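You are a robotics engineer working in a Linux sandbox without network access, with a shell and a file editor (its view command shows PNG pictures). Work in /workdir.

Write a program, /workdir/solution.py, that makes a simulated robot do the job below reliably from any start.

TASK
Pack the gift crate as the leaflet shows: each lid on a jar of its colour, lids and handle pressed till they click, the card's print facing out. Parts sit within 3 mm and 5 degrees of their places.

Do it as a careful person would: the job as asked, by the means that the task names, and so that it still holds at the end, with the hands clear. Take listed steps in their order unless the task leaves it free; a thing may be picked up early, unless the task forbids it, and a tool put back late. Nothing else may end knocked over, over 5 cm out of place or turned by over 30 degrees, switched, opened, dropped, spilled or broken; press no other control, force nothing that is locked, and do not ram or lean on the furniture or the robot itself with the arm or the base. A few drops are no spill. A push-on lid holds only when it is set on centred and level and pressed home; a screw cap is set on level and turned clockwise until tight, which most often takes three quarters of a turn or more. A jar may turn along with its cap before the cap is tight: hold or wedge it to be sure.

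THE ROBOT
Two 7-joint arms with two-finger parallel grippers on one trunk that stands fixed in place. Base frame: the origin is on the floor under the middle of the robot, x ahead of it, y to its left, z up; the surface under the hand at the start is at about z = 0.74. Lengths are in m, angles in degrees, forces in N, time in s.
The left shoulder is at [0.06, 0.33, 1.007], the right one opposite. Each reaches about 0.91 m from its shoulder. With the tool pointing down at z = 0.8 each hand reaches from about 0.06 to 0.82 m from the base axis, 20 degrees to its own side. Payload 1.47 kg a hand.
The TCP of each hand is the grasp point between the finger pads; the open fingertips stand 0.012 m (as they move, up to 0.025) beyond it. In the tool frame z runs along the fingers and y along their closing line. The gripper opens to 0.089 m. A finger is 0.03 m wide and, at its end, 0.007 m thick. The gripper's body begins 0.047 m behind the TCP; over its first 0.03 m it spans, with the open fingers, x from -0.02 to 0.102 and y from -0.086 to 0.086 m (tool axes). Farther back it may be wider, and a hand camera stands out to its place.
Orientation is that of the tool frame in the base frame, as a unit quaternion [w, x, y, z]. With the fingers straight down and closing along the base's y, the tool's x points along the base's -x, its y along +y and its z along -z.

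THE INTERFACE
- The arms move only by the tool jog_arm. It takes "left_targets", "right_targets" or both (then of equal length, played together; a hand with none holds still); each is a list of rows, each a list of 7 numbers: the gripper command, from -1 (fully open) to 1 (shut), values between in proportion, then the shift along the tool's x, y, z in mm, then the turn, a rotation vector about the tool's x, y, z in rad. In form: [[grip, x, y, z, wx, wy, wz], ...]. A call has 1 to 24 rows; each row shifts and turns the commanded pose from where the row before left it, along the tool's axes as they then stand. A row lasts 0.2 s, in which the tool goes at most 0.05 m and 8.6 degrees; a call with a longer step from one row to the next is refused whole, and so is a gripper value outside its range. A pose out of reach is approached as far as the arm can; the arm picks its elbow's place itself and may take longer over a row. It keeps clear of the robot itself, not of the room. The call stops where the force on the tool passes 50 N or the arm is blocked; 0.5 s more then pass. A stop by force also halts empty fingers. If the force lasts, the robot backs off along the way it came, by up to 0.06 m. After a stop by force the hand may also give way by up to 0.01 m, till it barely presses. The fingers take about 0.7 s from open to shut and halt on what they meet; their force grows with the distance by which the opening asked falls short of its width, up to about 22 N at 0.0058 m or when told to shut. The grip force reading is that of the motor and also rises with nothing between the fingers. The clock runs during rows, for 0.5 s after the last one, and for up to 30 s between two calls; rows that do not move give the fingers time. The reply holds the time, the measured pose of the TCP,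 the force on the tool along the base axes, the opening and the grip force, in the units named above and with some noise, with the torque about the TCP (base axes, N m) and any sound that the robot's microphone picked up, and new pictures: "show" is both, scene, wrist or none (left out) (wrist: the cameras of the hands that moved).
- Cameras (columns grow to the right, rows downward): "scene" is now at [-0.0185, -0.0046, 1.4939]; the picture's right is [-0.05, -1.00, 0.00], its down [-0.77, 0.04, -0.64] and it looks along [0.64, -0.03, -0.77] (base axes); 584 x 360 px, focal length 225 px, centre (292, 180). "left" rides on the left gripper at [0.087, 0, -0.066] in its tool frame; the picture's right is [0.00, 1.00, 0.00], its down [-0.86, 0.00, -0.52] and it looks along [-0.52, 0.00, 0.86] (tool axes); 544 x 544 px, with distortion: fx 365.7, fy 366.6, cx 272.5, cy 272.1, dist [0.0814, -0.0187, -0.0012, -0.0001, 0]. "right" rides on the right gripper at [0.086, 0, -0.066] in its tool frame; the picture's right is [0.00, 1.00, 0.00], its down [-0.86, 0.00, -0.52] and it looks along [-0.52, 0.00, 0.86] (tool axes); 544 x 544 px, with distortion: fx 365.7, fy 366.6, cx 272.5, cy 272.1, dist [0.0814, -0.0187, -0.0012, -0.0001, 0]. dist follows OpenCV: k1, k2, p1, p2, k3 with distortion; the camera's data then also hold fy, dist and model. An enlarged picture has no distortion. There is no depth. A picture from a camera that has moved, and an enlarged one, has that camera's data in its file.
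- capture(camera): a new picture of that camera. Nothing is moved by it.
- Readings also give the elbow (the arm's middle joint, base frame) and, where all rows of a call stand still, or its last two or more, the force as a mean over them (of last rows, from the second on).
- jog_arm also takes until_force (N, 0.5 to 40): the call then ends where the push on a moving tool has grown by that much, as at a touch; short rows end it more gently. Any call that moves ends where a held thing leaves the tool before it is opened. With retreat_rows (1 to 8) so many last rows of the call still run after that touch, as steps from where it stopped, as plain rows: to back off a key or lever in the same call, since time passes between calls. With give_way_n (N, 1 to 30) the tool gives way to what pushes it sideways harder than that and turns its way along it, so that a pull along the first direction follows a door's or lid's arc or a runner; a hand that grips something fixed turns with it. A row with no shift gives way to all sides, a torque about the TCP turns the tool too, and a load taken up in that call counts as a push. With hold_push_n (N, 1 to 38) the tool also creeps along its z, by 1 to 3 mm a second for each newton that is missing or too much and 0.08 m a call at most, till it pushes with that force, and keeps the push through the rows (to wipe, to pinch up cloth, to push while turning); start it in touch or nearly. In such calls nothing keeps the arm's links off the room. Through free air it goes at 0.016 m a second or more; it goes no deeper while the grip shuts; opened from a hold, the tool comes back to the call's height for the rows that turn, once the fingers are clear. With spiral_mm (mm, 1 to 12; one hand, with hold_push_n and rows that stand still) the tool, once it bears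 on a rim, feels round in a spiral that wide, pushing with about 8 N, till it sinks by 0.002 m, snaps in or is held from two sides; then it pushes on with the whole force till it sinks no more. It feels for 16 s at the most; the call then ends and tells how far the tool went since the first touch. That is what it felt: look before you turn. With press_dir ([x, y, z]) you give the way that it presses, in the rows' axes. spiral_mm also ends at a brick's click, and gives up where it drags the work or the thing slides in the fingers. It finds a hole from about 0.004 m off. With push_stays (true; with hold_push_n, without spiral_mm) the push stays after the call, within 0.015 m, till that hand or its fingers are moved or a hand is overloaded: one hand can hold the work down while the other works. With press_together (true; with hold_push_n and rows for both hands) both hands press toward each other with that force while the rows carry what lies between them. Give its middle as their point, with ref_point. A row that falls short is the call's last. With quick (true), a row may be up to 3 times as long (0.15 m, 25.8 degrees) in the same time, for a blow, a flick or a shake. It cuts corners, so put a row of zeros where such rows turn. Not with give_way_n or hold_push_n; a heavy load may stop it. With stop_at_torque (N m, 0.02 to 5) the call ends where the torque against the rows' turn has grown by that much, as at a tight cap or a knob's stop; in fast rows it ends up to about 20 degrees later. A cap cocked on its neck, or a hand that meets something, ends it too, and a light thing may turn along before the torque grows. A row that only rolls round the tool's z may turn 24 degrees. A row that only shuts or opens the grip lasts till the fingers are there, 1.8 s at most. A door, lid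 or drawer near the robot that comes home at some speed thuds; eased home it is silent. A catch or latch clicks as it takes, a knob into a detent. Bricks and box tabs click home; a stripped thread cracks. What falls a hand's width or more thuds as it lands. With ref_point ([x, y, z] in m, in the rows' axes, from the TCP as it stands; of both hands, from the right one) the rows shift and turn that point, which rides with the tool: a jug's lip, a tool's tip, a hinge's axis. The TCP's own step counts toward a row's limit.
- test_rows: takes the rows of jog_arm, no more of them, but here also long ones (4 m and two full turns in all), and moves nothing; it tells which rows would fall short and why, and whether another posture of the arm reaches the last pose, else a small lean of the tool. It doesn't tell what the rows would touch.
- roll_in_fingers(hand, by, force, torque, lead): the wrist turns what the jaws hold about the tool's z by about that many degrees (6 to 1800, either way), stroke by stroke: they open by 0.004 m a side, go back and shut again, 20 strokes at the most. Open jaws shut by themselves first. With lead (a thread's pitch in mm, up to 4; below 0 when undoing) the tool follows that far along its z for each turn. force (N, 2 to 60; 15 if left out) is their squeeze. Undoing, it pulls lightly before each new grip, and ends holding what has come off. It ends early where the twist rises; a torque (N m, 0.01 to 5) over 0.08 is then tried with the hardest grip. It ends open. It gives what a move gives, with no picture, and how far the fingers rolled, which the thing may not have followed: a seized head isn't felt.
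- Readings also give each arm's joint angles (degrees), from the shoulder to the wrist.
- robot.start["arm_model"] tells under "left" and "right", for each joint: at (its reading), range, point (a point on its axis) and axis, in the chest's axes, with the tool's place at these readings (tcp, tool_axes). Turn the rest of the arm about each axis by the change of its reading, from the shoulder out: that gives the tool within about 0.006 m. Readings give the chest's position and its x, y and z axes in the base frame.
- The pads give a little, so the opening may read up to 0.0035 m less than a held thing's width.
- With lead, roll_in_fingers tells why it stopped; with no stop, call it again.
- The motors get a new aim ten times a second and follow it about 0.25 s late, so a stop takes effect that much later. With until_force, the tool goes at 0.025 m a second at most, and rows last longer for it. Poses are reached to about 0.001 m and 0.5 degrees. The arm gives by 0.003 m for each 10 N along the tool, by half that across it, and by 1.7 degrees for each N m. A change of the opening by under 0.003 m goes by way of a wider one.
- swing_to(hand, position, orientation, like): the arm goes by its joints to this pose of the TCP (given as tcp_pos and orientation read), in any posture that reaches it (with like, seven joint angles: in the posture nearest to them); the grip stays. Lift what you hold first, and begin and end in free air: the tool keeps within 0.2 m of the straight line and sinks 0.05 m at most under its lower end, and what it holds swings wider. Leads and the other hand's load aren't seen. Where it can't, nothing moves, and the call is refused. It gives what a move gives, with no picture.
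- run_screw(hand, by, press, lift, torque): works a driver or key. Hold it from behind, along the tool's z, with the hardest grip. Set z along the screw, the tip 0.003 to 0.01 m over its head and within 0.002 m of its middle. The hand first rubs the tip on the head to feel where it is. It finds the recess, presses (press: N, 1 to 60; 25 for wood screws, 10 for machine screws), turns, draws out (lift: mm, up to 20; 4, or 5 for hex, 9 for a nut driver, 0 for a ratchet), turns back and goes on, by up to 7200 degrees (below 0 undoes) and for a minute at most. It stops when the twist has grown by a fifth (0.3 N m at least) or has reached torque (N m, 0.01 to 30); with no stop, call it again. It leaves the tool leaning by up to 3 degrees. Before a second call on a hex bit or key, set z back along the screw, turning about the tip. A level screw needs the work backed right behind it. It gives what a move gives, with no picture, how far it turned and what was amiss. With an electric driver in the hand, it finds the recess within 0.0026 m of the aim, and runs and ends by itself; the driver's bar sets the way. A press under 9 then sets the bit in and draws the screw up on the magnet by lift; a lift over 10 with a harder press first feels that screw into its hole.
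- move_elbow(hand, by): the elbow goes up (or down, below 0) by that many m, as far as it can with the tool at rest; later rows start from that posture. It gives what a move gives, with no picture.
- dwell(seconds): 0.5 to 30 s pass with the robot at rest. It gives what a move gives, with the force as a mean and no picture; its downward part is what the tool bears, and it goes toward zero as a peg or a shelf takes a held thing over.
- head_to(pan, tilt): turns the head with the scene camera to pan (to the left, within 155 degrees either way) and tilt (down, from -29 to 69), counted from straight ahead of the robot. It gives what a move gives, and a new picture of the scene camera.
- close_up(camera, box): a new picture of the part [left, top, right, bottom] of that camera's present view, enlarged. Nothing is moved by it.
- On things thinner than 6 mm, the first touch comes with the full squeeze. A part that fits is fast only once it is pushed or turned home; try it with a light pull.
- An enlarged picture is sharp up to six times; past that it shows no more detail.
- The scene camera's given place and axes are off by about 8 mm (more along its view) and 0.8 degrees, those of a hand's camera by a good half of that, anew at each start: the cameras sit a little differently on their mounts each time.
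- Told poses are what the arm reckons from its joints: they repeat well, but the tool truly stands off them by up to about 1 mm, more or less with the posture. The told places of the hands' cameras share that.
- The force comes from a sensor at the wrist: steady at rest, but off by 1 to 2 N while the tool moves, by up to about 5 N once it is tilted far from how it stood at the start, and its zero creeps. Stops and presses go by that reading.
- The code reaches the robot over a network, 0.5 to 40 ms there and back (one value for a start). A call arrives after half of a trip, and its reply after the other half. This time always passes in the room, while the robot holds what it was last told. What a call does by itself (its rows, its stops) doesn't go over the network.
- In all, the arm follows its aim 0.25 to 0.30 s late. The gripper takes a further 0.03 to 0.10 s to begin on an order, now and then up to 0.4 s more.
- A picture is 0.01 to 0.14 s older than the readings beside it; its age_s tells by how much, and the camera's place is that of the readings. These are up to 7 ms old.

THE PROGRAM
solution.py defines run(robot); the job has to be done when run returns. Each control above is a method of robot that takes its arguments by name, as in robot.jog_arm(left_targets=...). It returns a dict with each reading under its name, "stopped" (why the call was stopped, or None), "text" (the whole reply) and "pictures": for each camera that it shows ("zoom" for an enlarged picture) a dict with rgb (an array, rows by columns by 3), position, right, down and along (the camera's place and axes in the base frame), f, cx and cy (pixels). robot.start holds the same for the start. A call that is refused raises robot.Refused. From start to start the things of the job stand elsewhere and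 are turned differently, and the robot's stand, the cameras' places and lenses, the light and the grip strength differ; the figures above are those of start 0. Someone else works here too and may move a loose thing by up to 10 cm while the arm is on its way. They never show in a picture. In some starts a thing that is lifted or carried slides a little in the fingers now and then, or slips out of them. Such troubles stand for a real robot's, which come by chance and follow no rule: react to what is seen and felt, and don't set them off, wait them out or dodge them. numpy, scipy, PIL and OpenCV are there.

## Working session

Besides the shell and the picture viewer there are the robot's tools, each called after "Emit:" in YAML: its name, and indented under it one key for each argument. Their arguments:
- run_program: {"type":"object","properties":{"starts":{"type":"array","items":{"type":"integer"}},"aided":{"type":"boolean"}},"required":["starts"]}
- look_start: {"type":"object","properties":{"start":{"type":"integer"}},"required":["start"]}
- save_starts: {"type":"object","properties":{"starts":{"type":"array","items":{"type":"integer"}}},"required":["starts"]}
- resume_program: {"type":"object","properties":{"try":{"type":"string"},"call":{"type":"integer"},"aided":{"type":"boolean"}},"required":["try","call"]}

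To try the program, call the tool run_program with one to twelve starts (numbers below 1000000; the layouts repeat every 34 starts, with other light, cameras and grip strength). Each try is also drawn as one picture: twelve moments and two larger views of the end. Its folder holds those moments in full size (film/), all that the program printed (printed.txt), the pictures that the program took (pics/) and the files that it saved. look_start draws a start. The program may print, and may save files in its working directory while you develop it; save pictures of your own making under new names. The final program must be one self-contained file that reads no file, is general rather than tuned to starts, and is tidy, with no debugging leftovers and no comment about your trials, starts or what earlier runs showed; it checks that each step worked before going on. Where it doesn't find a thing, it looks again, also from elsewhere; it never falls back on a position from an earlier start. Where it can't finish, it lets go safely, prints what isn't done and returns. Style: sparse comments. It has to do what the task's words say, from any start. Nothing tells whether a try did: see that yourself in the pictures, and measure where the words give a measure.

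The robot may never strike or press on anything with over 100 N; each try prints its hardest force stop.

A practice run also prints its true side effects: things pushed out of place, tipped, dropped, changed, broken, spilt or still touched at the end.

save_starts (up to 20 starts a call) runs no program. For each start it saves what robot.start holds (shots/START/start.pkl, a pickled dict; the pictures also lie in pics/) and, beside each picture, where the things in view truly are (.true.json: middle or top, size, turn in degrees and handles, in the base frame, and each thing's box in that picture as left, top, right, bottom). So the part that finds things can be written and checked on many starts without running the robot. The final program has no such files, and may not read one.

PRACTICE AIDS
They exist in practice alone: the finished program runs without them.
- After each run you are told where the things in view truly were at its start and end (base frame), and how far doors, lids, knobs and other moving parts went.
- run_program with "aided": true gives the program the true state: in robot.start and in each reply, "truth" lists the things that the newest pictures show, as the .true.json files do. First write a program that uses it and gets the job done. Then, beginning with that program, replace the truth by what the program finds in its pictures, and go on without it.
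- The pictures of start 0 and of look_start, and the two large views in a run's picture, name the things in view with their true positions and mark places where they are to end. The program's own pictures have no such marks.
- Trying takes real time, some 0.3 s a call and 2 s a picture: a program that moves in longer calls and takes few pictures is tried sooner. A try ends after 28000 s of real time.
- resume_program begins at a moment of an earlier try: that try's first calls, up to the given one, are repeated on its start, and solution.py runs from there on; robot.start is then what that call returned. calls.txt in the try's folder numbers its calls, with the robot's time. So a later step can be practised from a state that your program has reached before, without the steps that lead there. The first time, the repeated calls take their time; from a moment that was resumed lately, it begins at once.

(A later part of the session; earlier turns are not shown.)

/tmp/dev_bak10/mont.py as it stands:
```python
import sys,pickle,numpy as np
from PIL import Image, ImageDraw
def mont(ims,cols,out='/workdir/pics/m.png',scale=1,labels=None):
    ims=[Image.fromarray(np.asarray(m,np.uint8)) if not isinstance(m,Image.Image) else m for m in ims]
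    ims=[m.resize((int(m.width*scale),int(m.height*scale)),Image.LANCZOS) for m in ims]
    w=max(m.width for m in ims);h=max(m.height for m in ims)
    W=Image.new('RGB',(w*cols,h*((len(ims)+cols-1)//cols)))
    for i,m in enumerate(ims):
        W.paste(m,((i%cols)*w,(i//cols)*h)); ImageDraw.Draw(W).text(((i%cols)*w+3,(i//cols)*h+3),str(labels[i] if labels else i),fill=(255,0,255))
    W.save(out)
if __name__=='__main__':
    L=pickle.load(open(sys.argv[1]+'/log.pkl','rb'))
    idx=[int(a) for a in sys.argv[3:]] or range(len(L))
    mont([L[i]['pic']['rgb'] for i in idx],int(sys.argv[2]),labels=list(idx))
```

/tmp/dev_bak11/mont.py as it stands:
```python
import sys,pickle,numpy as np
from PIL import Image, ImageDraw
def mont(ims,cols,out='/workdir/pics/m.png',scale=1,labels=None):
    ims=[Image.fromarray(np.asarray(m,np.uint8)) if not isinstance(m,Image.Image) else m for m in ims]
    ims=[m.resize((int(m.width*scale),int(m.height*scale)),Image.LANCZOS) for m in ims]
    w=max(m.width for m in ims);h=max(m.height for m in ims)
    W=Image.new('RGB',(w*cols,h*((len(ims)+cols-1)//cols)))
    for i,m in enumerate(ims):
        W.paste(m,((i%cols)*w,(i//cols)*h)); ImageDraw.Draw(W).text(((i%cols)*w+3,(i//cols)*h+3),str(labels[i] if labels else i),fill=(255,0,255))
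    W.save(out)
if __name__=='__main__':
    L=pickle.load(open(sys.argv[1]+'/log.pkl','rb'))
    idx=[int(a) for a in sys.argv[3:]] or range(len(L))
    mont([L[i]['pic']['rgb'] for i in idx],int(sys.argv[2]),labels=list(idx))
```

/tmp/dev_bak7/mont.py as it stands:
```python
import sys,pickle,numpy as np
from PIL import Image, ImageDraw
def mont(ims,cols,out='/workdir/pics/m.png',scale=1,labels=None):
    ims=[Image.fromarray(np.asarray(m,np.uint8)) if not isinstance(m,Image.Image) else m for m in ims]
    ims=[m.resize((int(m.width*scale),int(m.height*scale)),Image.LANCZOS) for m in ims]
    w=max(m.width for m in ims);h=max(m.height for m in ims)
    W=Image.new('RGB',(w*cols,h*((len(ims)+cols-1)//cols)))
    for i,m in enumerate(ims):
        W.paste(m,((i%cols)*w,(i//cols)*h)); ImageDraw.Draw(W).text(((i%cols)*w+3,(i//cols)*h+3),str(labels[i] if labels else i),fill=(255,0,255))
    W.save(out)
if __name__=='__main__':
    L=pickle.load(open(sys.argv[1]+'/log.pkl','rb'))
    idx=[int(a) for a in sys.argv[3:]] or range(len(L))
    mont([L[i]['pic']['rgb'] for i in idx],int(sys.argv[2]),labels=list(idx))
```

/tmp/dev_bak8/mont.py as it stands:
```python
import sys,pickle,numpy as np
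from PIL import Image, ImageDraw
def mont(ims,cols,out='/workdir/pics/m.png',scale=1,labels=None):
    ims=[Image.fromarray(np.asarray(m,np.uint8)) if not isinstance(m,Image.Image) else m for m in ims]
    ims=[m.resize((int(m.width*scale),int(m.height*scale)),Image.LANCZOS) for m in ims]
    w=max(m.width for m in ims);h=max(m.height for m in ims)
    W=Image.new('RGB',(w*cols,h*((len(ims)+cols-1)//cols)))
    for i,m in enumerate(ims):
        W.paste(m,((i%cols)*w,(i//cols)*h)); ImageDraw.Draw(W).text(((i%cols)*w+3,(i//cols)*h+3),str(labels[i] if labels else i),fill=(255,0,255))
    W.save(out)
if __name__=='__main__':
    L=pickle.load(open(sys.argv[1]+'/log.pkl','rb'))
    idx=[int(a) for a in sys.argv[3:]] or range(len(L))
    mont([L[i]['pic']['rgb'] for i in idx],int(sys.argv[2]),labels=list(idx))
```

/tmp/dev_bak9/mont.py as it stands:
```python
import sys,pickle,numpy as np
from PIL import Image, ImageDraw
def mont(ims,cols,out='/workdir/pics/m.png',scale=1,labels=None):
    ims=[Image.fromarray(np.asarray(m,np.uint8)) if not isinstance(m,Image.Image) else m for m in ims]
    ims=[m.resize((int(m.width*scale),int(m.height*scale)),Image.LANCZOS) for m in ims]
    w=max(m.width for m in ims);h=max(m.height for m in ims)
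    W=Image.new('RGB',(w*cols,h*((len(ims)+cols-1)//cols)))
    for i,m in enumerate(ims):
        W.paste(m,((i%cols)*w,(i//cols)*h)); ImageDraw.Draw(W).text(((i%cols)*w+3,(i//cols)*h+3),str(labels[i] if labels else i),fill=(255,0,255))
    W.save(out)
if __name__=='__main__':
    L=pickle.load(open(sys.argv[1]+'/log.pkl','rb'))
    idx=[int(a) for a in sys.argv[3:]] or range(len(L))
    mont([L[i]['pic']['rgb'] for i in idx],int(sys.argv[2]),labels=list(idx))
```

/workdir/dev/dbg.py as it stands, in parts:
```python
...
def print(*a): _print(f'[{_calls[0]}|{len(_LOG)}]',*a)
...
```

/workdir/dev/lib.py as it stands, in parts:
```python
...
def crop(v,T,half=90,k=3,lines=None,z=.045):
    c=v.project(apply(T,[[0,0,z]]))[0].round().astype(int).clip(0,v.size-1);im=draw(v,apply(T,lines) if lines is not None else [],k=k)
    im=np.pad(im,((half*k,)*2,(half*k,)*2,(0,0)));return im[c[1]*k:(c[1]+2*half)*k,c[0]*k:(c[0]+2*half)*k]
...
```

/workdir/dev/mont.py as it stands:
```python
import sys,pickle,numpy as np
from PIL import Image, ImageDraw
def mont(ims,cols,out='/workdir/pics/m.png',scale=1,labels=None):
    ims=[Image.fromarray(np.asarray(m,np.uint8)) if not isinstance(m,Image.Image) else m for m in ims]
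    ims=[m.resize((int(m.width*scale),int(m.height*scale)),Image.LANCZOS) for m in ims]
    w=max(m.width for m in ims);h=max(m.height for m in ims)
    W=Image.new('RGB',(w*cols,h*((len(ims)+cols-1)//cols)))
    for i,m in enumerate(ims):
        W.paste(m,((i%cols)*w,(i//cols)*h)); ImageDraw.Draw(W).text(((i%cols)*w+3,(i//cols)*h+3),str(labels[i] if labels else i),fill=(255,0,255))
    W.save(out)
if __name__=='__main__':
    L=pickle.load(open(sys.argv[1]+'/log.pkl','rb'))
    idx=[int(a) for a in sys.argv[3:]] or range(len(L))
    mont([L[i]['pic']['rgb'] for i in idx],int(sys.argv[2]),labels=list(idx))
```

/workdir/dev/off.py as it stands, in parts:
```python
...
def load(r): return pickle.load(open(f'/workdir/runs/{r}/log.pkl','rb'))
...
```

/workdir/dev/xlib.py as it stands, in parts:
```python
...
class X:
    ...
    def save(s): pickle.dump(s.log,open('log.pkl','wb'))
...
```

View /workdir/pics/m.png

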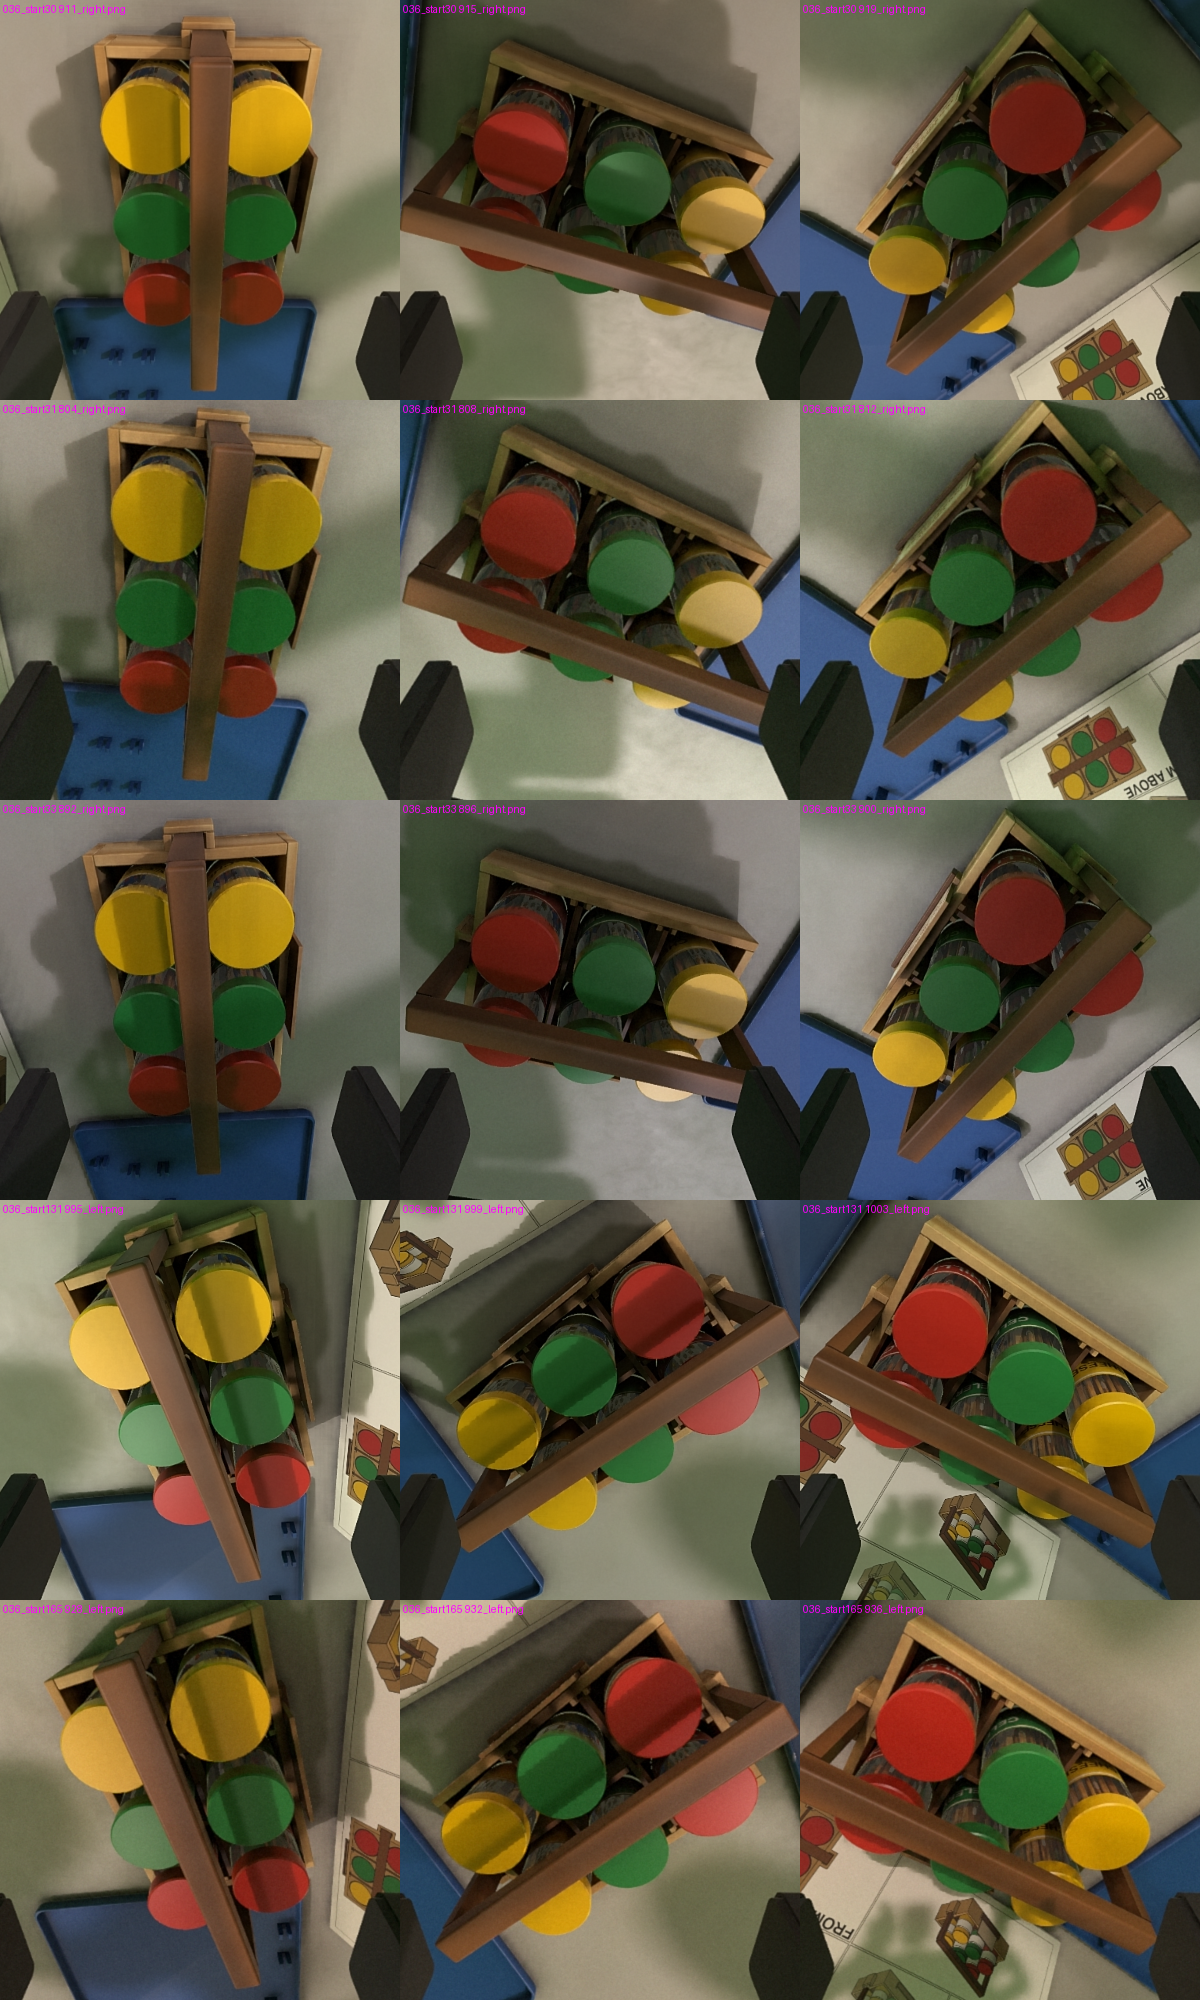

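```bash
cp /workdir/solution.py /tmp/solution_v037.py
```

```text
(no output)
```

Emit:
run_program:
  starts: [32,150,310,311,312,313,314,315,316,317,318,319]
  aided: false

```text
start 32: the program ran to its end; ended at 1060 s after 657 calls; force stops 0; side effects: none; picture: runs/037_start32/film.png
truly, at the start (base frame, m): gift crate middle [0.687, 0.034, 0.764], turned 77.0 degrees; long divider middle [0.783, 0.351, 0.766], turned -86.0 degrees; short divider middle [0.71, 0.345, 0.766], turned 4.0 degrees; short divider middle [0.746, 0.348, 0.766], turned 4.0 degrees; chilli jar middle [0.65, 0.341, 0.786], turned 74.0 degrees; chilli jar middle [0.434, 0.034, 0.782], turned -102.0 degrees; celery jar middle [0.454, 0.404, 0.782], turned 159.0 degrees; celery jar middle [0.571, 0.311, 0.786], turned -99.0 degrees; cheese jar middle [0.586, 0.42, 0.786], turned -101.0 degrees; cheese jar middle [0.435, 0.169, 0.782], turned -31.0 degrees; gift card middle [0.782, -0.204, 0.774], turned -90.0 degrees; red lid middle [0.552, -0.269, 0.75], turned 165.0 degrees; red lid middle [0.684, -0.163, 0.75], turned 54.0 degrees; green lid middle [0.421, -0.228, 0.746], turned -104.0 degrees; green lid middle [0.631, -0.259, 0.75], turned 70.0 degrees; yellow lid middle [0.505, -0.062, 0.746], turned -52.0 degrees
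truly, at the end (base frame, m): gift crate middle [0.687, 0.033, 0.764], turned 78.0 degrees; long divider middle [0.683, 0.034, 0.767], turned -103.0 degrees; short divider middle [0.69, 0.065, 0.767], turned 78.0 degrees; short divider middle [0.676, 0.003, 0.767], turned 78.0 degrees; chilli jar middle [0.639, -0.023, 0.789], turned 70.0 degrees; chilli jar middle [0.7, -0.036, 0.789], turned -164.0 degrees; celery jar middle [0.715, 0.026, 0.789], turned 132.0 degrees; celery jar middle [0.652, 0.04, 0.789], turned -141.0 degrees; cheese jar middle [0.729, 0.088, 0.789], turned -136.0 degrees; cheese jar middle [0.665, 0.103, 0.789], turned -36.0 degrees; gift card middle [0.782, -0.204, 0.774], turned -90.0 degrees; red lid middle [0.353, -0.586, 0.747], turned 176.0 degrees; red lid middle [0.7, -0.036, 0.829], turned 21.0 degrees; green lid middle [0.715, 0.026, 0.829], turned -48.0 degrees; green lid middle [0.631, -0.259, 0.75], turned 70.0 degrees; yellow lid middle [0.729, 0.088, 0.829], turned -35.0 degrees
Trying again: the red jar slipped out of the fingers.
Trying again: the red lid cannot be brought to its place.
Trying again: there is no room to put the red lid down.
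Trying again: there is no room to put the red lid down.
Trying again: there is no room to put the red lid down.
Trying again: there is no room to put the red lid down.
Trying again: there is no room to put the red lid down.
Trying again: there is no room to put the red lid down.
Trying again: there is no room to put the red lid down.
Trying again: there is no room to put the red lid down.
Trying again: there is no room to put the red lid down.
Stopped: too many tries.
Not packed: red lid, green lid, yellow lid, handle, card.

start 150: the program ran to its end; ended at 1508 s after 917 calls; force stops 0; side effects: none; picture: runs/037_start150/film.png
truly, at the start (base frame, m): gift crate middle [0.7, -0.155, 0.764], turned -1.0 degrees; long divider middle [0.778, 0.17, 0.766], turned -90.0 degrees; short divider middle [0.704, 0.17, 0.766], turned 0.0 degrees; short divider middle [0.741, 0.17, 0.766], turned 0.0 degrees; chilli jar middle [0.645, 0.077, 0.786], turned 16.0 degrees; chilli jar middle [0.659, -0.022, 0.782], turned 41.0 degrees; celery jar middle [0.895, 0.197, 0.782], turned 0.0 degrees; celery jar middle [0.455, 0.005, 0.782], turned -164.0 degrees; cheese jar middle [0.468, 0.18, 0.782], turned -171.0 degrees; cheese jar middle [0.585, 0.211, 0.786], turned 115.0 degrees; gift card middle [0.787, -0.354, 0.774], turned -91.0 degrees; red lid middle [0.401, -0.357, 0.746], turned 110.0 degrees; red lid middle [0.673, -0.303, 0.75], turned -46.0 degrees; green lid middle [0.515, -0.194, 0.746], turned 116.0 degrees; green lid middle [0.565, -0.307, 0.75], turned 32.0 degrees; yellow lid middle [0.831, -0.435, 0.746], turned -94.0 degrees
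truly, at the end (base frame, m): gift crate middle [0.7, -0.155, 0.764], turned 0.0 degrees; long divider middle [0.7, -0.151, 0.767], turned 0.0 degrees; short divider middle [0.668, -0.151, 0.767], turned 0.0 degrees; short divider middle [0.732, -0.151, 0.767], turned 0.0 degrees; chilli jar middle [0.636, -0.183, 0.789], turned -15.0 degrees; chilli jar middle [0.636, -0.117, 0.789], turned -34.0 degrees; celery jar middle [0.7, -0.119, 0.789], turned -38.0 degrees; celery jar middle [0.699, -0.183, 0.789], turned 150.0 degrees; cheese jar middle [0.764, -0.184, 0.789], turned 98.0 degrees; cheese jar middle [0.765, -0.119, 0.789], turned 116.0 degrees; gift card middle [0.7, -0.222, 0.78], turned 0.0 degrees; red lid middle [0.636, -0.183, 0.829], turned 131.0 degrees; red lid middle [0.636, -0.117, 0.829], turned -10.0 degrees; green lid middle [0.699, -0.183, 0.829], turned 86.0 degrees; green lid middle [0.7, -0.119, 0.829], turned 34.0 degrees; yellow lid middle [0.765, -0.119, 0.829], turned -45.0 degrees
Trying again: the handle slipped out of the fingers.
The crate is packed.

start 310: the program ran to its end; ended at 1622 s after 1037 calls; force stops 0; side effects: none; picture: runs/037_start310/film.png
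truly, at the start (base frame, m): gift crate middle [0.572, 0.054, 0.764], turned -88.0 degrees; long divider middle [0.74, 0.322, 0.766], turned -91.0 degrees; short divider middle [0.666, 0.324, 0.766], turned -1.0 degrees; short divider middle [0.703, 0.323, 0.766], turned -1.0 degrees; chilli jar middle [0.603, 0.366, 0.786], turned -31.0 degrees; chilli jar middle [0.447, -0.058, 0.782], turned -91.0 degrees; celery jar middle [0.409, 0.338, 0.782], turned 128.0 degrees; celery jar middle [0.613, 0.237, 0.786], turned -84.0 degrees; cheese jar middle [0.52, 0.286, 0.786], turned 21.0 degrees; cheese jar middle [0.417, 0.102, 0.782], turned 38.0 degrees; gift card middle [0.732, -0.204, 0.774], turned -90.0 degrees; red lid middle [0.651, -0.416, 0.746], turned 118.0 degrees; red lid middle [0.889, -0.218, 0.746], turned 59.0 degrees; green lid middle [0.712, 0.138, 0.746], turned -58.0 degrees; green lid middle [0.716, 0.002, 0.746], turned -144.0 degrees; yellow lid middle [0.391, -0.139, 0.746], turned -148.0 degrees
truly, at the end (base frame, m): gift crate middle [0.576, 0.037, 0.764], turned -83.0 degrees; long divider middle [0.58, 0.037, 0.767], turned -84.0 degrees; short divider middle [0.584, 0.005, 0.767], turned 97.0 degrees; short divider middle [0.577, 0.069, 0.767], turned -83.0 degrees; chilli jar middle [0.542, 0.099, 0.789], turned -11.0 degrees; chilli jar middle [0.605, 0.104, 0.789], turned -91.0 degrees; celery jar middle [0.549, 0.033, 0.789], turned 40.0 degrees; celery jar middle [0.612, 0.041, 0.789], turned -145.0 degrees; cheese jar middle [0.62, -0.024, 0.789], turned -3.0 degrees; cheese jar middle [0.556, -0.029, 0.789], turned 66.0 degrees; gift card middle [0.509, 0.03, 0.78], turned -84.0 degrees; red lid middle [0.605, 0.104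, 0.829], turned 138.0 degrees; red lid middle [0.542, 0.099, 0.829], turned 96.0 degrees; green lid middle [0.612, 0.041, 0.829], turned -52.0 degrees; green lid middle [0.549, 0.033, 0.829], turned -149.0 degrees; yellow lid middle [0.62, -0.024, 0.829], turned -178.0 degrees
Trying again: the green lid is not where it was.
Trying again: the card cannot be brought to its place.
The crate is packed.

start 311: the program ran to its end; ended at 1339 s after 869 calls; force stops 0; side effects: none; picture: runs/037_start311/film.png
truly, at the start (base frame, m): gift crate middle [0.524, -0.045, 0.764], turned -176.0 degrees; long divider middle [0.778, 0.27, 0.766], turned -90.0 degrees; short divider middle [0.704, 0.27, 0.766], turned 0.0 degrees; short divider middle [0.741, 0.27, 0.766], turned 0.0 degrees; chilli jar middle [0.382, 0.23, 0.782], turned -126.0 degrees; chilli jar middle [0.735, -0.013, 0.782], turned -87.0 degrees; celery jar middle [0.468, 0.239, 0.782], turned 81.0 degrees; celery jar middle [0.867, 0.302, 0.782], turned 27.0 degrees; cheese jar middle [0.576, 0.357, 0.786], turned 146.0 degrees; cheese jar middle [0.646, 0.216, 0.786], turned 153.0 degrees; gift card middle [0.782, -0.254, 0.774], turned -90.0 degrees; red lid middle [0.718, -0.447, 0.746], turned -65.0 degrees; red lid middle [0.732, -0.094, 0.746], turned 70.0 degrees; green lid middle [0.644, -0.212, 0.75], turned -90.0 degrees; green lid middle [0.437, -0.222, 0.746], turned -79.0 degrees; yellow lid middle [0.604, -0.477, 0.746], turned -104.0 degrees
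truly, at the end (base frame, m): gift crate middle [0.526, -0.046, 0.764], turned -176.0 degrees; long divider middle [0.526, -0.051, 0.767], turned 4.0 degrees; short divider middle [0.494, -0.053, 0.767], turned 4.0 degrees; short divider middle [0.558, -0.048, 0.767], turned -176.0 degrees; chilli jar middle [0.592, -0.078, 0.789], turned -144.0 degrees; chilli jar middle [0.588, -0.014, 0.789], turned -61.0 degrees; celery jar middle [0.528, -0.081, 0.789], turned 121.0 degrees; celery jar middle [0.524, -0.019, 0.789], turned -14.0 degrees; cheese jar middle [0.465, -0.087, 0.789], turned 112.0 degrees; cheese jar middle [0.46, -0.023, 0.789], turned 127.0 degrees; gift card middle [0.522, 0.021, 0.78], turned -176.0 degrees; red lid middle [0.588, -0.014, 0.829], turned -16.0 degrees; red lid middle [0.592, -0.078, 0.829], turned 68.0 degrees; green lid middle [0.524, -0.019, 0.829], turned 26.0 degrees; green lid middle [0.528, -0.081, 0.829], turned -76.0 degrees; yellow lid middle [0.465, -0.087, 0.829], turned -63.0 degrees
The crate is packed.

start 312: the program ran to its end; ended at 1454 s after 920 calls; force stops 0; side effects: none; picture: runs/037_start312/film.png
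truly, at the start (base frame, m): gift crate middle [0.59, -0.06, 0.764], turned -90.0 degrees; long divider middle [0.728, 0.22, 0.766], turned -90.0 degrees; short divider middle [0.654, 0.22, 0.766], turned 0.0 degrees; short divider middle [0.691, 0.22, 0.766], turned 0.0 degrees; chilli jar middle [0.806, 0.276, 0.782], turned -110.0 degrees; chilli jar middle [0.402, 0.158, 0.782], turned -117.0 degrees; celery jar middle [0.391, 0.281, 0.782], turned 73.0 degrees; celery jar middle [0.727, -0.006, 0.782], turned 156.0 degrees; cheese jar middle [0.594, 0.3, 0.786], turned 30.0 degrees; cheese jar middle [0.415, 0.041, 0.782], turned -78.0 degrees; gift card middle [0.732, -0.304, 0.774], turned -90.0 degrees; red lid middle [0.393, -0.31, 0.746], turned -178.0 degrees; red lid middle [0.678, -0.326, 0.75], turned -59.0 degrees; green lid middle [0.811, -0.314, 0.746], turned 173.0 degrees; green lid middle [0.56, -0.343, 0.75], turned 35.0 degrees; yellow lid middle [0.42, -0.208, 0.746], turned -172.0 degrees
truly, at the end (base frame, m): gift crate middle [0.59, -0.062, 0.764], turned -90.0 degrees; long divider middle [0.595, -0.062, 0.767], turned -90.0 degrees; short divider middle [0.594, -0.094, 0.767], turned 90.0 degrees; short divider middle [0.594, -0.03, 0.767], turned 90.0 degrees; chilli jar middle [0.563, 0.003, 0.789], turned -147.0 degrees; chilli jar middle [0.626, 0.001, 0.789], turned -119.0 degrees; celery jar middle [0.626, -0.062, 0.789], turned 90.0 degrees; celery jar middle [0.563, -0.062, 0.789], turned 81.0 degrees; cheese jar middle [0.563, -0.126, 0.789], turned 59.0 degrees; cheese jar middle [0.626, -0.126, 0.789], turned -178.0 degrees; gift card middle [0.523, -0.062, 0.78], turned -90.0 degrees; red lid middle [0.626, 0.001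, 0.829], turned -148.0 degrees; red lid middle [0.563, 0.003, 0.829], turned -52.0 degrees; green lid middle [0.563, -0.062, 0.829], turned -59.0 degrees; green lid middle [0.626, -0.062, 0.829], turned 35.0 degrees; yellow lid middle [0.626, -0.126, 0.829], turned -173.0 degrees
Trying again: the red jar slipped out of the fingers.
The crate is packed.

start 313: the program ran to its end; ended at 1374 s after 892 calls; force stops 0; side effects: none; picture: runs/037_start313/film.png
truly, at the start (base frame, m): gift crate middle [0.624, -0.057, 0.764], turned -142.0 degrees; long divider middle [0.728, 0.22, 0.766], turned -90.0 degrees; short divider middle [0.654, 0.22, 0.766], turned 0.0 degrees; short divider middle [0.691, 0.22, 0.766], turned 0.0 degrees; chilli jar middle [0.606, 0.13, 0.786], turned -69.0 degrees; chilli jar middle [0.4, 0.163, 0.782], turned 115.0 degrees; celery jar middle [0.512, 0.3, 0.786], turned -90.0 degrees; celery jar middle [0.393, 0.063, 0.782], turned 41.0 degrees; cheese jar middle [0.297, 0.23, 0.782], turned -141.0 degrees; cheese jar middle [0.405, -0.076, 0.782], turned 131.0 degrees; gift card middle [0.732, -0.304, 0.774], turned -90.0 degrees; red lid middle [0.335, -0.337, 0.746], turned -97.0 degrees; red lid middle [0.857, -0.335, 0.746], turned 45.0 degrees; green lid middle [0.524, -0.26, 0.75], turned -165.0 degrees; green lid middle [0.627, -0.526, 0.746], turned -32.0 degrees; yellow lid middle [0.378, -0.23, 0.746], turned 167.0 degrees
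truly, at the end (base frame, m): gift crate middle [0.625, -0.059, 0.764], turned -142.0 degrees; long divider middle [0.628, -0.062, 0.767], turned 38.0 degrees; short divider middle [0.603, -0.081, 0.767], turned 38.0 degrees; short divider middle [0.653, -0.042, 0.767], turned -142.0 degrees; chilli jar middle [0.659, 0.004, 0.789], turned -128.0 degrees; chilli jar middle [0.698, -0.047, 0.789], turned 18.0 degrees; celery jar middle [0.609, -0.037, 0.789], turned -120.0 degrees; celery jar middle [0.648, -0.088, 0.789], turned 11.0 degrees; cheese jar middle [0.556, -0.076, 0.789], turned -65.0 degrees; cheese jar middle [0.597, -0.127, 0.789], turned 117.0 degrees; gift card middle [0.584, -0.005, 0.78], turned -142.0 degrees; red lid middle [0.698, -0.047, 0.829], turned -89.0 degrees; red lid middle [0.659, 0.004, 0.829], turned 107.0 degrees; green lid middle [0.609, -0.037, 0.829], turned -142.0 degrees; green lid middle [0.648, -0.088, 0.829], turned 14.0 degrees; yellow lid middle [0.597, -0.127, 0.829], turned 175.0 degrees
The crate is packed.

start 314: the program ran to its end; ended at 1247 s after 799 calls; force stops 0; side effects: none; picture: runs/037_start314/film.png
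truly, at the start (base frame, m): gift crate middle [0.59, -0.01, 0.764], turned -90.0 degrees; long divider middle [0.728, 0.27, 0.766], turned -90.0 degrees; short divider middle [0.654, 0.27, 0.766], turned 0.0 degrees; short divider middle [0.691, 0.27, 0.766], turned 0.0 degrees; chilli jar middle [0.866, 0.332, 0.782], turned -59.0 degrees; chilli jar middle [0.512, 0.19, 0.786], turned -10.0 degrees; celery jar middle [0.413, 0.286, 0.782], turned 62.0 degrees; celery jar middle [0.713, 0.088, 0.782], turned 80.0 degrees; cheese jar middle [0.603, 0.204, 0.786], turned -1.0 degrees; cheese jar middle [0.409, 0.12, 0.782], turned -40.0 degrees; gift card middle [0.732, -0.254, 0.774], turned -90.0 degrees; red lid middle [0.552, -0.325, 0.75], turned -13.0 degrees; red lid middle [0.724, -0.015, 0.746], turned 43.0 degrees; green lid middle [0.555, -0.444, 0.746], turned -44.0 degrees; green lid middle [0.546, -0.206, 0.75], turned 61.0 degrees; yellow lid middle [0.307, -0.226, 0.746], turned -146.0 degrees
truly, at the end (base frame, m): gift crate middle [0.591, -0.011, 0.764], turned -90.0 degrees; long divider middle [0.595, -0.011, 0.767], turned -90.0 degrees; short divider middle [0.594, 0.02, 0.767], turned -90.0 degrees; short divider middle [0.595, -0.043, 0.767], turned 90.0 degrees; chilli jar middle [0.562, 0.054, 0.789], turned -104.0 degrees; chilli jar middle [0.626, 0.053, 0.789], turned -47.0 degrees; celery jar middle [0.627, -0.011, 0.789], turned 40.0 degrees; celery jar middle [0.563, -0.012, 0.789], turned 73.0 degrees; cheese jar middle [0.565, -0.075, 0.789], turned 29.0 degrees; cheese jar middle [0.628, -0.076, 0.789], turned -69.0 degrees; gift card middle [0.524, -0.011, 0.78], turned -90.0 degrees; red lid middle [0.562, 0.054,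 0.829], turned -140.0 degrees; red lid middle [0.626, 0.053, 0.829], turned -32.0 degrees; green lid middle [0.563, -0.012, 0.829], turned 91.0 degrees; green lid middle [0.627, -0.011, 0.829], turned 32.0 degrees; yellow lid middle [0.565, -0.075, 0.829], turned -146.0 degrees
The crate is packed.

start 315: the program ran to its end; ended at 1248 s after 812 calls; force stops 0; side effects: none; picture: runs/037_start315/film.png
truly, at the start (base frame, m): gift crate middle [0.462, -0.053, 0.764], turned 1.0 degrees; long divider middle [0.728, 0.23, 0.766], turned -90.0 degrees; short divider middle [0.654, 0.23, 0.766], turned 0.0 degrees; short divider middle [0.691, 0.23, 0.766], turned 0.0 degrees; chilli jar middle [0.506, 0.171, 0.786], turned 180.0 degrees; chilli jar middle [0.686, -0.075, 0.782], turned 107.0 degrees; celery jar middle [0.511, 0.309, 0.786], turned -90.0 degrees; celery jar middle [0.601, 0.208, 0.786], turned -21.0 degrees; cheese jar middle [0.593, 0.31, 0.786], turned 30.0 degrees; cheese jar middle [0.325, 0.201, 0.782], turned -128.0 degrees; gift card middle [0.732, -0.304, 0.774], turned -90.0 degrees; red lid middle [0.683, -0.161, 0.746], turned 66.0 degrees; red lid middle [0.649, -0.273, 0.75], turned 17.0 degrees; green lid middle [0.559, -0.176, 0.746], turned -10.0 degrees; green lid middle [0.55, -0.257, 0.75], turned -7.0 degrees; yellow lid middle [0.384, -0.222, 0.746], turned -74.0 degrees
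truly, at the end (base frame, m): gift crate middle [0.46, -0.053, 0.764], turned 0.0 degrees; long divider middle [0.46, -0.05, 0.767], turned 0.0 degrees; short divider middle [0.428, -0.05, 0.767], turned 0.0 degrees; short divider middle [0.492, -0.05, 0.767], turned 180.0 degrees; chilli jar middle [0.395, -0.081, 0.789], turned 157.0 degrees; chilli jar middle [0.396, -0.016, 0.789], turned 159.0 degrees; celery jar middle [0.46, -0.018, 0.789], turned -150.0 degrees; celery jar middle [0.461, -0.081, 0.789], turned -5.0 degrees; cheese jar middle [0.524, -0.082, 0.789], turned -5.0 degrees; cheese jar middle [0.524, -0.018, 0.789], turned -136.0 degrees; gift card middle [0.46, -0.121, 0.78], turned 0.0 degrees; red lid middle [0.395, -0.081, 0.829], turned 66.0 degrees; red lid middle [0.396, -0.016, 0.829], turned 25.0 degrees; green lid middle [0.461, -0.081, 0.829], turned -40.0 degrees; green lid middle [0.46, -0.018, 0.829], turned -37.0 degrees; yellow lid middle [0.524, -0.082, 0.829], turned -7.0 degrees
The crate is packed.

start 316: the program ran to its end; ended at 1282 s after 817 calls; force stops 0; side effects: none; picture: runs/037_start316/film.png
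truly, at the start (base frame, m): gift crate middle [0.614, 0.067, 0.764], turned -1.0 degrees; long divider middle [0.724, 0.319, 0.766], turned -92.0 degrees; short divider middle [0.65, 0.321, 0.766], turned -2.0 degrees; short divider middle [0.687, 0.32, 0.766], turned -2.0 degrees; chilli jar middle [0.59, 0.368, 0.786], turned 91.0 degrees; chilli jar middle [0.395, 0.25, 0.782], turned 96.0 degrees; celery jar middle [0.51, 0.405, 0.786], turned -92.0 degrees; celery jar middle [0.571, 0.284, 0.786], turned 153.0 degrees; cheese jar middle [0.9, 0.301, 0.782], turned 72.0 degrees; cheese jar middle [0.446, 0.085, 0.782], turned -118.0 degrees; gift card middle [0.732, -0.204, 0.774], turned -90.0 degrees; red lid middle [0.409, -0.186, 0.746], turned -104.0 degrees; red lid middle [0.674, -0.162, 0.75], turned -90.0 degrees; green lid middle [0.554, -0.169, 0.75], turned -15.0 degrees; green lid middle [0.674, -0.246, 0.75], turned -90.0 degrees; yellow lid middle [0.399, -0.085, 0.746], turned 2.0 degrees
truly, at the end (base frame, m): gift crate middle [0.613, 0.067, 0.764], turned -1.0 degrees; long divider middle [0.614, 0.07, 0.767], turned -1.0 degrees; short divider middle [0.581, 0.071, 0.767], turned -1.0 degrees; short divider middle [0.645, 0.07, 0.767], turned 179.0 degrees; chilli jar middle [0.551, 0.104, 0.789], turned 37.0 degrees; chilli jar middle [0.549, 0.039, 0.789], turned 102.0 degrees; celery jar middle [0.615, 0.101, 0.789], turned -139.0 degrees; celery jar middle [0.613, 0.038, 0.789], turned 159.0 degrees; cheese jar middle [0.68, 0.101, 0.789], turned 40.0 degrees; cheese jar middle [0.676, 0.037, 0.789], turned -105.0 degrees; gift card middle [0.613, -0.001, 0.78], turned -1.0 degrees; red lid middle [0.549, 0.039, 0.829], turned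 -89.0 degrees; red lid middle [0.551, 0.104, 0.829], turned -76.0 degrees; green lid middle [0.613, 0.038, 0.829], turned -1.0 degrees; green lid middle [0.615, 0.101, 0.829], turned -9.0 degrees; yellow lid middle [0.676, 0.037, 0.829], turned 69.0 degrees
The crate is packed.

start 317: the program ran to its end; ended at 1260 s after 801 calls; force stops 0; side effects: none; picture: runs/037_start317/film.png
truly, at the start (base frame, m): gift crate middle [0.59, -0.06, 0.764], turned -90.0 degrees; long divider middle [0.728, 0.22, 0.766], turned -90.0 degrees; short divider middle [0.654, 0.22, 0.766], turned 0.0 degrees; short divider middle [0.691, 0.22, 0.766], turned 0.0 degrees; chilli jar middle [0.605, 0.136, 0.786], turned 26.0 degrees; chilli jar middle [0.793, 0.286, 0.782], turned 39.0 degrees; celery jar middle [0.355, 0.198, 0.782], turned -130.0 degrees; celery jar middle [0.367, 0.082, 0.782], turned -160.0 degrees; cheese jar middle [0.589, 0.314, 0.786], turned 157.0 degrees; cheese jar middle [0.543, 0.225, 0.786], turned 22.0 degrees; gift card middle [0.732, -0.304, 0.774], turned -90.0 degrees; red lid middle [0.514, -0.346, 0.75], turned -90.0 degrees; red lid middle [0.456, 0.001, 0.746], turned 114.0 degrees; green lid middle [0.396, -0.428, 0.746], turned -83.0 degrees; green lid middle [0.664, -0.315, 0.75], turned 6.0 degrees; yellow lid middle [0.714, -0.102, 0.746], turned -172.0 degrees
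truly, at the end (base frame, m): gift crate middle [0.592, -0.059, 0.764], turned -89.0 degrees; long divider middle [0.595, -0.059, 0.767], turned -89.0 degrees; short divider middle [0.596, -0.091, 0.767], turned 91.0 degrees; short divider middle [0.595, -0.027, 0.767], turned -90.0 degrees; chilli jar middle [0.627, 0.005, 0.789], turned -19.0 degrees; chilli jar middle [0.563, 0.004, 0.789], turned 2.0 degrees; celery jar middle [0.627, -0.06, 0.789], turned -167.0 degrees; celery jar middle [0.564, -0.06, 0.789], turned -144.0 degrees; cheese jar middle [0.628, -0.124, 0.789], turned 89.0 degrees; cheese jar middle [0.564, -0.125, 0.789], turned 67.0 degrees; gift card middle [0.524, -0.059, 0.78], turned -90.0 degrees; red lid middle [0.563, 0.004, 0.829], turned -22.0 degrees; red lid middle [0.627, 0.005, 0.829], turned 107.0 degrees; green lid middle [0.564, -0.06, 0.829], turned -15.0 degrees; green lid middle [0.627, -0.06, 0.829], turned 29.0 degrees; yellow lid middle [0.628, -0.124, 0.829], turned -156.0 degrees
The crate is packed.

start 318: the program ran to its end; ended at 1394 s after 824 calls; force stops 0; side effects: none; picture: runs/037_start318/film.png
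truly, at the start (base frame, m): gift crate middle [0.67, -0.114, 0.764], turned 165.0 degrees; long divider middle [0.785, 0.191, 0.766], turned -89.0 degrees; short divider middle [0.711, 0.19, 0.766], turned 1.0 degrees; short divider middle [0.748, 0.191, 0.766], turned 1.0 degrees; chilli jar middle [0.398, 0.078, 0.782], turned -74.0 degrees; chilli jar middle [0.447, -0.112, 0.782], turned 85.0 degrees; celery jar middle [0.568, 0.266, 0.786], turned -89.0 degrees; celery jar middle [0.621, 0.113, 0.786], turned 64.0 degrees; cheese jar middle [0.433, 0.286, 0.782], turned -104.0 degrees; cheese jar middle [0.647, 0.212, 0.786], turned 25.0 degrees; gift card middle [0.782, -0.354, 0.774], turned -90.0 degrees; red lid middle [0.573, -0.404, 0.75], turned -128.0 degrees; red lid middle [0.724, -0.312, 0.75], turned -90.0 degrees; green lid middle [0.644, -0.312, 0.75], turned -90.0 degrees; green lid middle [0.683, -0.548, 0.746], turned 158.0 degrees; yellow lid middle [0.416, -0.025, 0.746], turned -95.0 degrees
truly, at the end (base frame, m): gift crate middle [0.67, -0.113, 0.764], turned 165.0 degrees; long divider middle [0.669, -0.117, 0.767], turned -15.0 degrees; short divider middle [0.7, -0.125, 0.767], turned 165.0 degrees; short divider middle [0.638, -0.108, 0.767], turned -15.0 degrees; chilli jar middle [0.74, -0.102, 0.789], turned -37.0 degrees; chilli jar middle [0.723, -0.164, 0.789], turned 70.0 degrees; celery jar middle [0.677, -0.086, 0.789], turned -97.0 degrees; celery jar middle [0.662, -0.147, 0.789], turned 41.0 degrees; cheese jar middle [0.616, -0.069, 0.789], turned -164.0 degrees; cheese jar middle [0.599, -0.131, 0.789], turned 26.0 degrees; gift card middle [0.688, -0.048, 0.78], turned 164.0 degrees; red lid middle [0.74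, -0.102, 0.829], turned 29.0 degrees; red lid middle [0.723, -0.164, 0.829], turned -83.0 degrees; green lid middle [0.662, -0.147, 0.829], turned -128.0 degrees; green lid middle [0.677, -0.086, 0.829], turned 180.0 degrees; yellow lid middle [0.599, -0.131, 0.829], turned -125.0 degrees
The crate is packed.

start 319: the program ran to its end; ended at 1277 s after 821 calls; force stops 0; side effects: none; picture: runs/037_start319/film.png
truly, at the start (base frame, m): gift crate middle [0.59, -0.06, 0.764], turned -90.0 degrees; long divider middle [0.728, 0.22, 0.766], turned -90.0 degrees; short divider middle [0.654, 0.22, 0.766], turned 0.0 degrees; short divider middle [0.691, 0.22, 0.766], turned 0.0 degrees; chilli jar middle [0.399, -0.047, 0.782], turned 39.0 degrees; chilli jar middle [0.504, 0.22, 0.786], turned -10.0 degrees; celery jar middle [0.299, 0.264, 0.782], turned 3.0 degrees; celery jar middle [0.363, 0.156, 0.782], turned 118.0 degrees; cheese jar middle [0.566, 0.306, 0.786], turned -37.0 degrees; cheese jar middle [0.6, 0.126, 0.786], turned -151.0 degrees; gift card middle [0.732, -0.304, 0.774], turned -90.0 degrees; red lid middle [0.319, -0.242, 0.746], turned -138.0 degrees; red lid middle [0.718, -0.105, 0.746], turned -40.0 degrees; green lid middle [0.396, -0.152, 0.746], turned -1.0 degrees; green lid middle [0.592, -0.498, 0.746], turned -118.0 degrees; yellow lid middle [0.523, -0.319, 0.75], turned -14.0 degrees
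truly, at the end (base frame, m): gift crate middle [0.592, -0.06, 0.764], turned -90.0 degrees; long divider middle [0.597, -0.06, 0.767], turned -90.0 degrees; short divider middle [0.596, -0.092, 0.767], turned 90.0 degrees; short divider middle [0.596, -0.028, 0.767], turned -91.0 degrees; chilli jar middle [0.629, 0.005, 0.789], turned 25.0 degrees; chilli jar middle [0.565, 0.004, 0.789], turned -33.0 degrees; celery jar middle [0.564, -0.06, 0.789], turned -5.0 degrees; celery jar middle [0.628, -0.061, 0.789], turned 81.0 degrees; cheese jar middle [0.564, -0.124, 0.789], turned 0.0 degrees; cheese jar middle [0.628, -0.124, 0.789], turned -159.0 degrees; gift card middle [0.525, -0.06, 0.78], turned -90.0 degrees; red lid middle [0.629, 0.005, 0.829], turned -146.0 degrees; red lid middle [0.565, 0.004, 0.829], turned 34.0 degrees; green lid middle [0.628, -0.061, 0.829], turned -16.0 degrees; green lid middle [0.564, -0.06, 0.829], turned -80.0 degrees; yellow lid middle [0.628, -0.124, 0.829], turned 0.0 degrees
The crate is packed.
```

```bash
cd /workdir; cat > dev/endm2.py <<'E'
import sys,glob,os
from PIL import Image,ImageDraw
ds=sys.argv[1:];W=330;M=Image.new('RGB',(W*6,W*((len(ds)+1)//2)))
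for i,d in enumerate(ds):
    f=sorted([p for p in glob.glob(f'/workdir/runs/{d}/pics/*.png') if 'left' in p or 'right' in p],key=lambda p:int(os.path.basename(p).split('_')[0]))[-3:]
    for j,p in enumerate(f):
        im=Image.open(p).convert('RGB').crop((62,52,482,472)).resize((W,W),Image.LANCZOS);ImageDraw.Draw(im).text((3,3),d,fill=(255,0,255));M.paste(im,((j+3*(i%2))*W,i//2*W))
M.save('/workdir/pics/m.png')
E
python dev/endm2.py 037_start31{0,1,2,3,4,5,6,7,8,9}; python - <<'E'
import sys,json,glob,os; sys.path.insert(0,'dev')
from mont import mont
from PIL import Image
fs=sorted([f for f in glob.glob('runs/037_start310/pics/*.png') if 'zoom' not in f],key=lambda p:int(os.path.basename(p).split('_')[0]))[-24:]
for f in fs:
    j=json.load(open(f[:-3]+'json'));print(f[-15:],j['position'],j['along'])
mont([Image.open(f).convert('RGB') for f in fs],6,out='pics/m2.png',scale=.6,labels=[f[-15:] for f in fs])
E
```

```text
s/771_right.png [0.9152, -0.2078, 0.8903] [0.0602, 0.0248, -0.9979]
s/784_right.png [0.5573, 0.1371, 0.9939] [0.0434, 0.0633, -0.9971]
cs/806_left.png [0.5975, 0.1907, 1.0311] [-0.0747, -0.5135, -0.8548]
cs/810_left.png [0.699, -0.0124, 1.0317] [-0.4544, 0.2418, -0.8574]
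cs/815_left.png [0.4725, -0.0385, 1.0311] [0.3857, 0.3454, -0.8556]
s/824_right.png [0.6968, -0.3309, 0.9485] [-0.5141, 0.0029, -0.8577]
cs/843_left.png [0.4434, 0.1654, 1.1693] [0.0026, -0.8314, -0.5556]
s/851_right.png [0.5745, 0.1372, 1.0696] [0.0161, -0.508, -0.8612]
s/867_right.png [0.7312, -0.1524, 0.9501] [-0.0039, -0.5156, -0.8568]
cs/884_left.png [0.4407, 0.1652, 1.1699] [0.0035, -0.8289, -0.5595]
s/892_right.png [0.5045, 0.1027, 0.9998] [0.0199, -0.5136, -0.8578]
cs/914_left.png [0.4411, 0.1653, 1.1689] [-0.0026, -0.8318, -0.5551]
s/922_right.png [0.5029, 0.0965, 1.0047] [0.0207, -0.4595, -0.8879]
s/940_right.png [0.5029, 0.0923, 1.0042] [0.0251, -0.4625, -0.8863]
s/959_right.png [0.5035, 0.0878, 1.0045] [0.032, -0.4585, -0.8881]
s/976_right.png [0.5033, 0.0833, 1.0036] [0.0387, -0.462, -0.886]
cs/990_left.png [0.4426, 0.1651, 1.1698] [-0.0027, -0.8307, -0.5566]
/1008_right.png [0.439, -0.0992, 1.1216] [0.0023, 0.7768, -0.6298]
s/1030_left.png [0.4408, 0.082, 1.1168] [-0.0059, -0.6773, -0.7357]
s/1054_left.png [0.4418, 0.165, 1.1687] [-0.002, -0.8309, -0.5565]
/1063_right.png [0.5025, 0.0841, 0.9999] [0.0599, -0.512, -0.8569]
s/1090_left.png [0.6024, 0.1742, 1.0303] [-0.0853, -0.509, -0.8565]
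s/1094_left.png [0.7001, -0.0326, 1.032] [-0.4482, 0.2556, -0.8566]
s/1098_left.png [0.4739, -0.0531, 1.0319] [0.3939, 0.3378, -0.8549]
```

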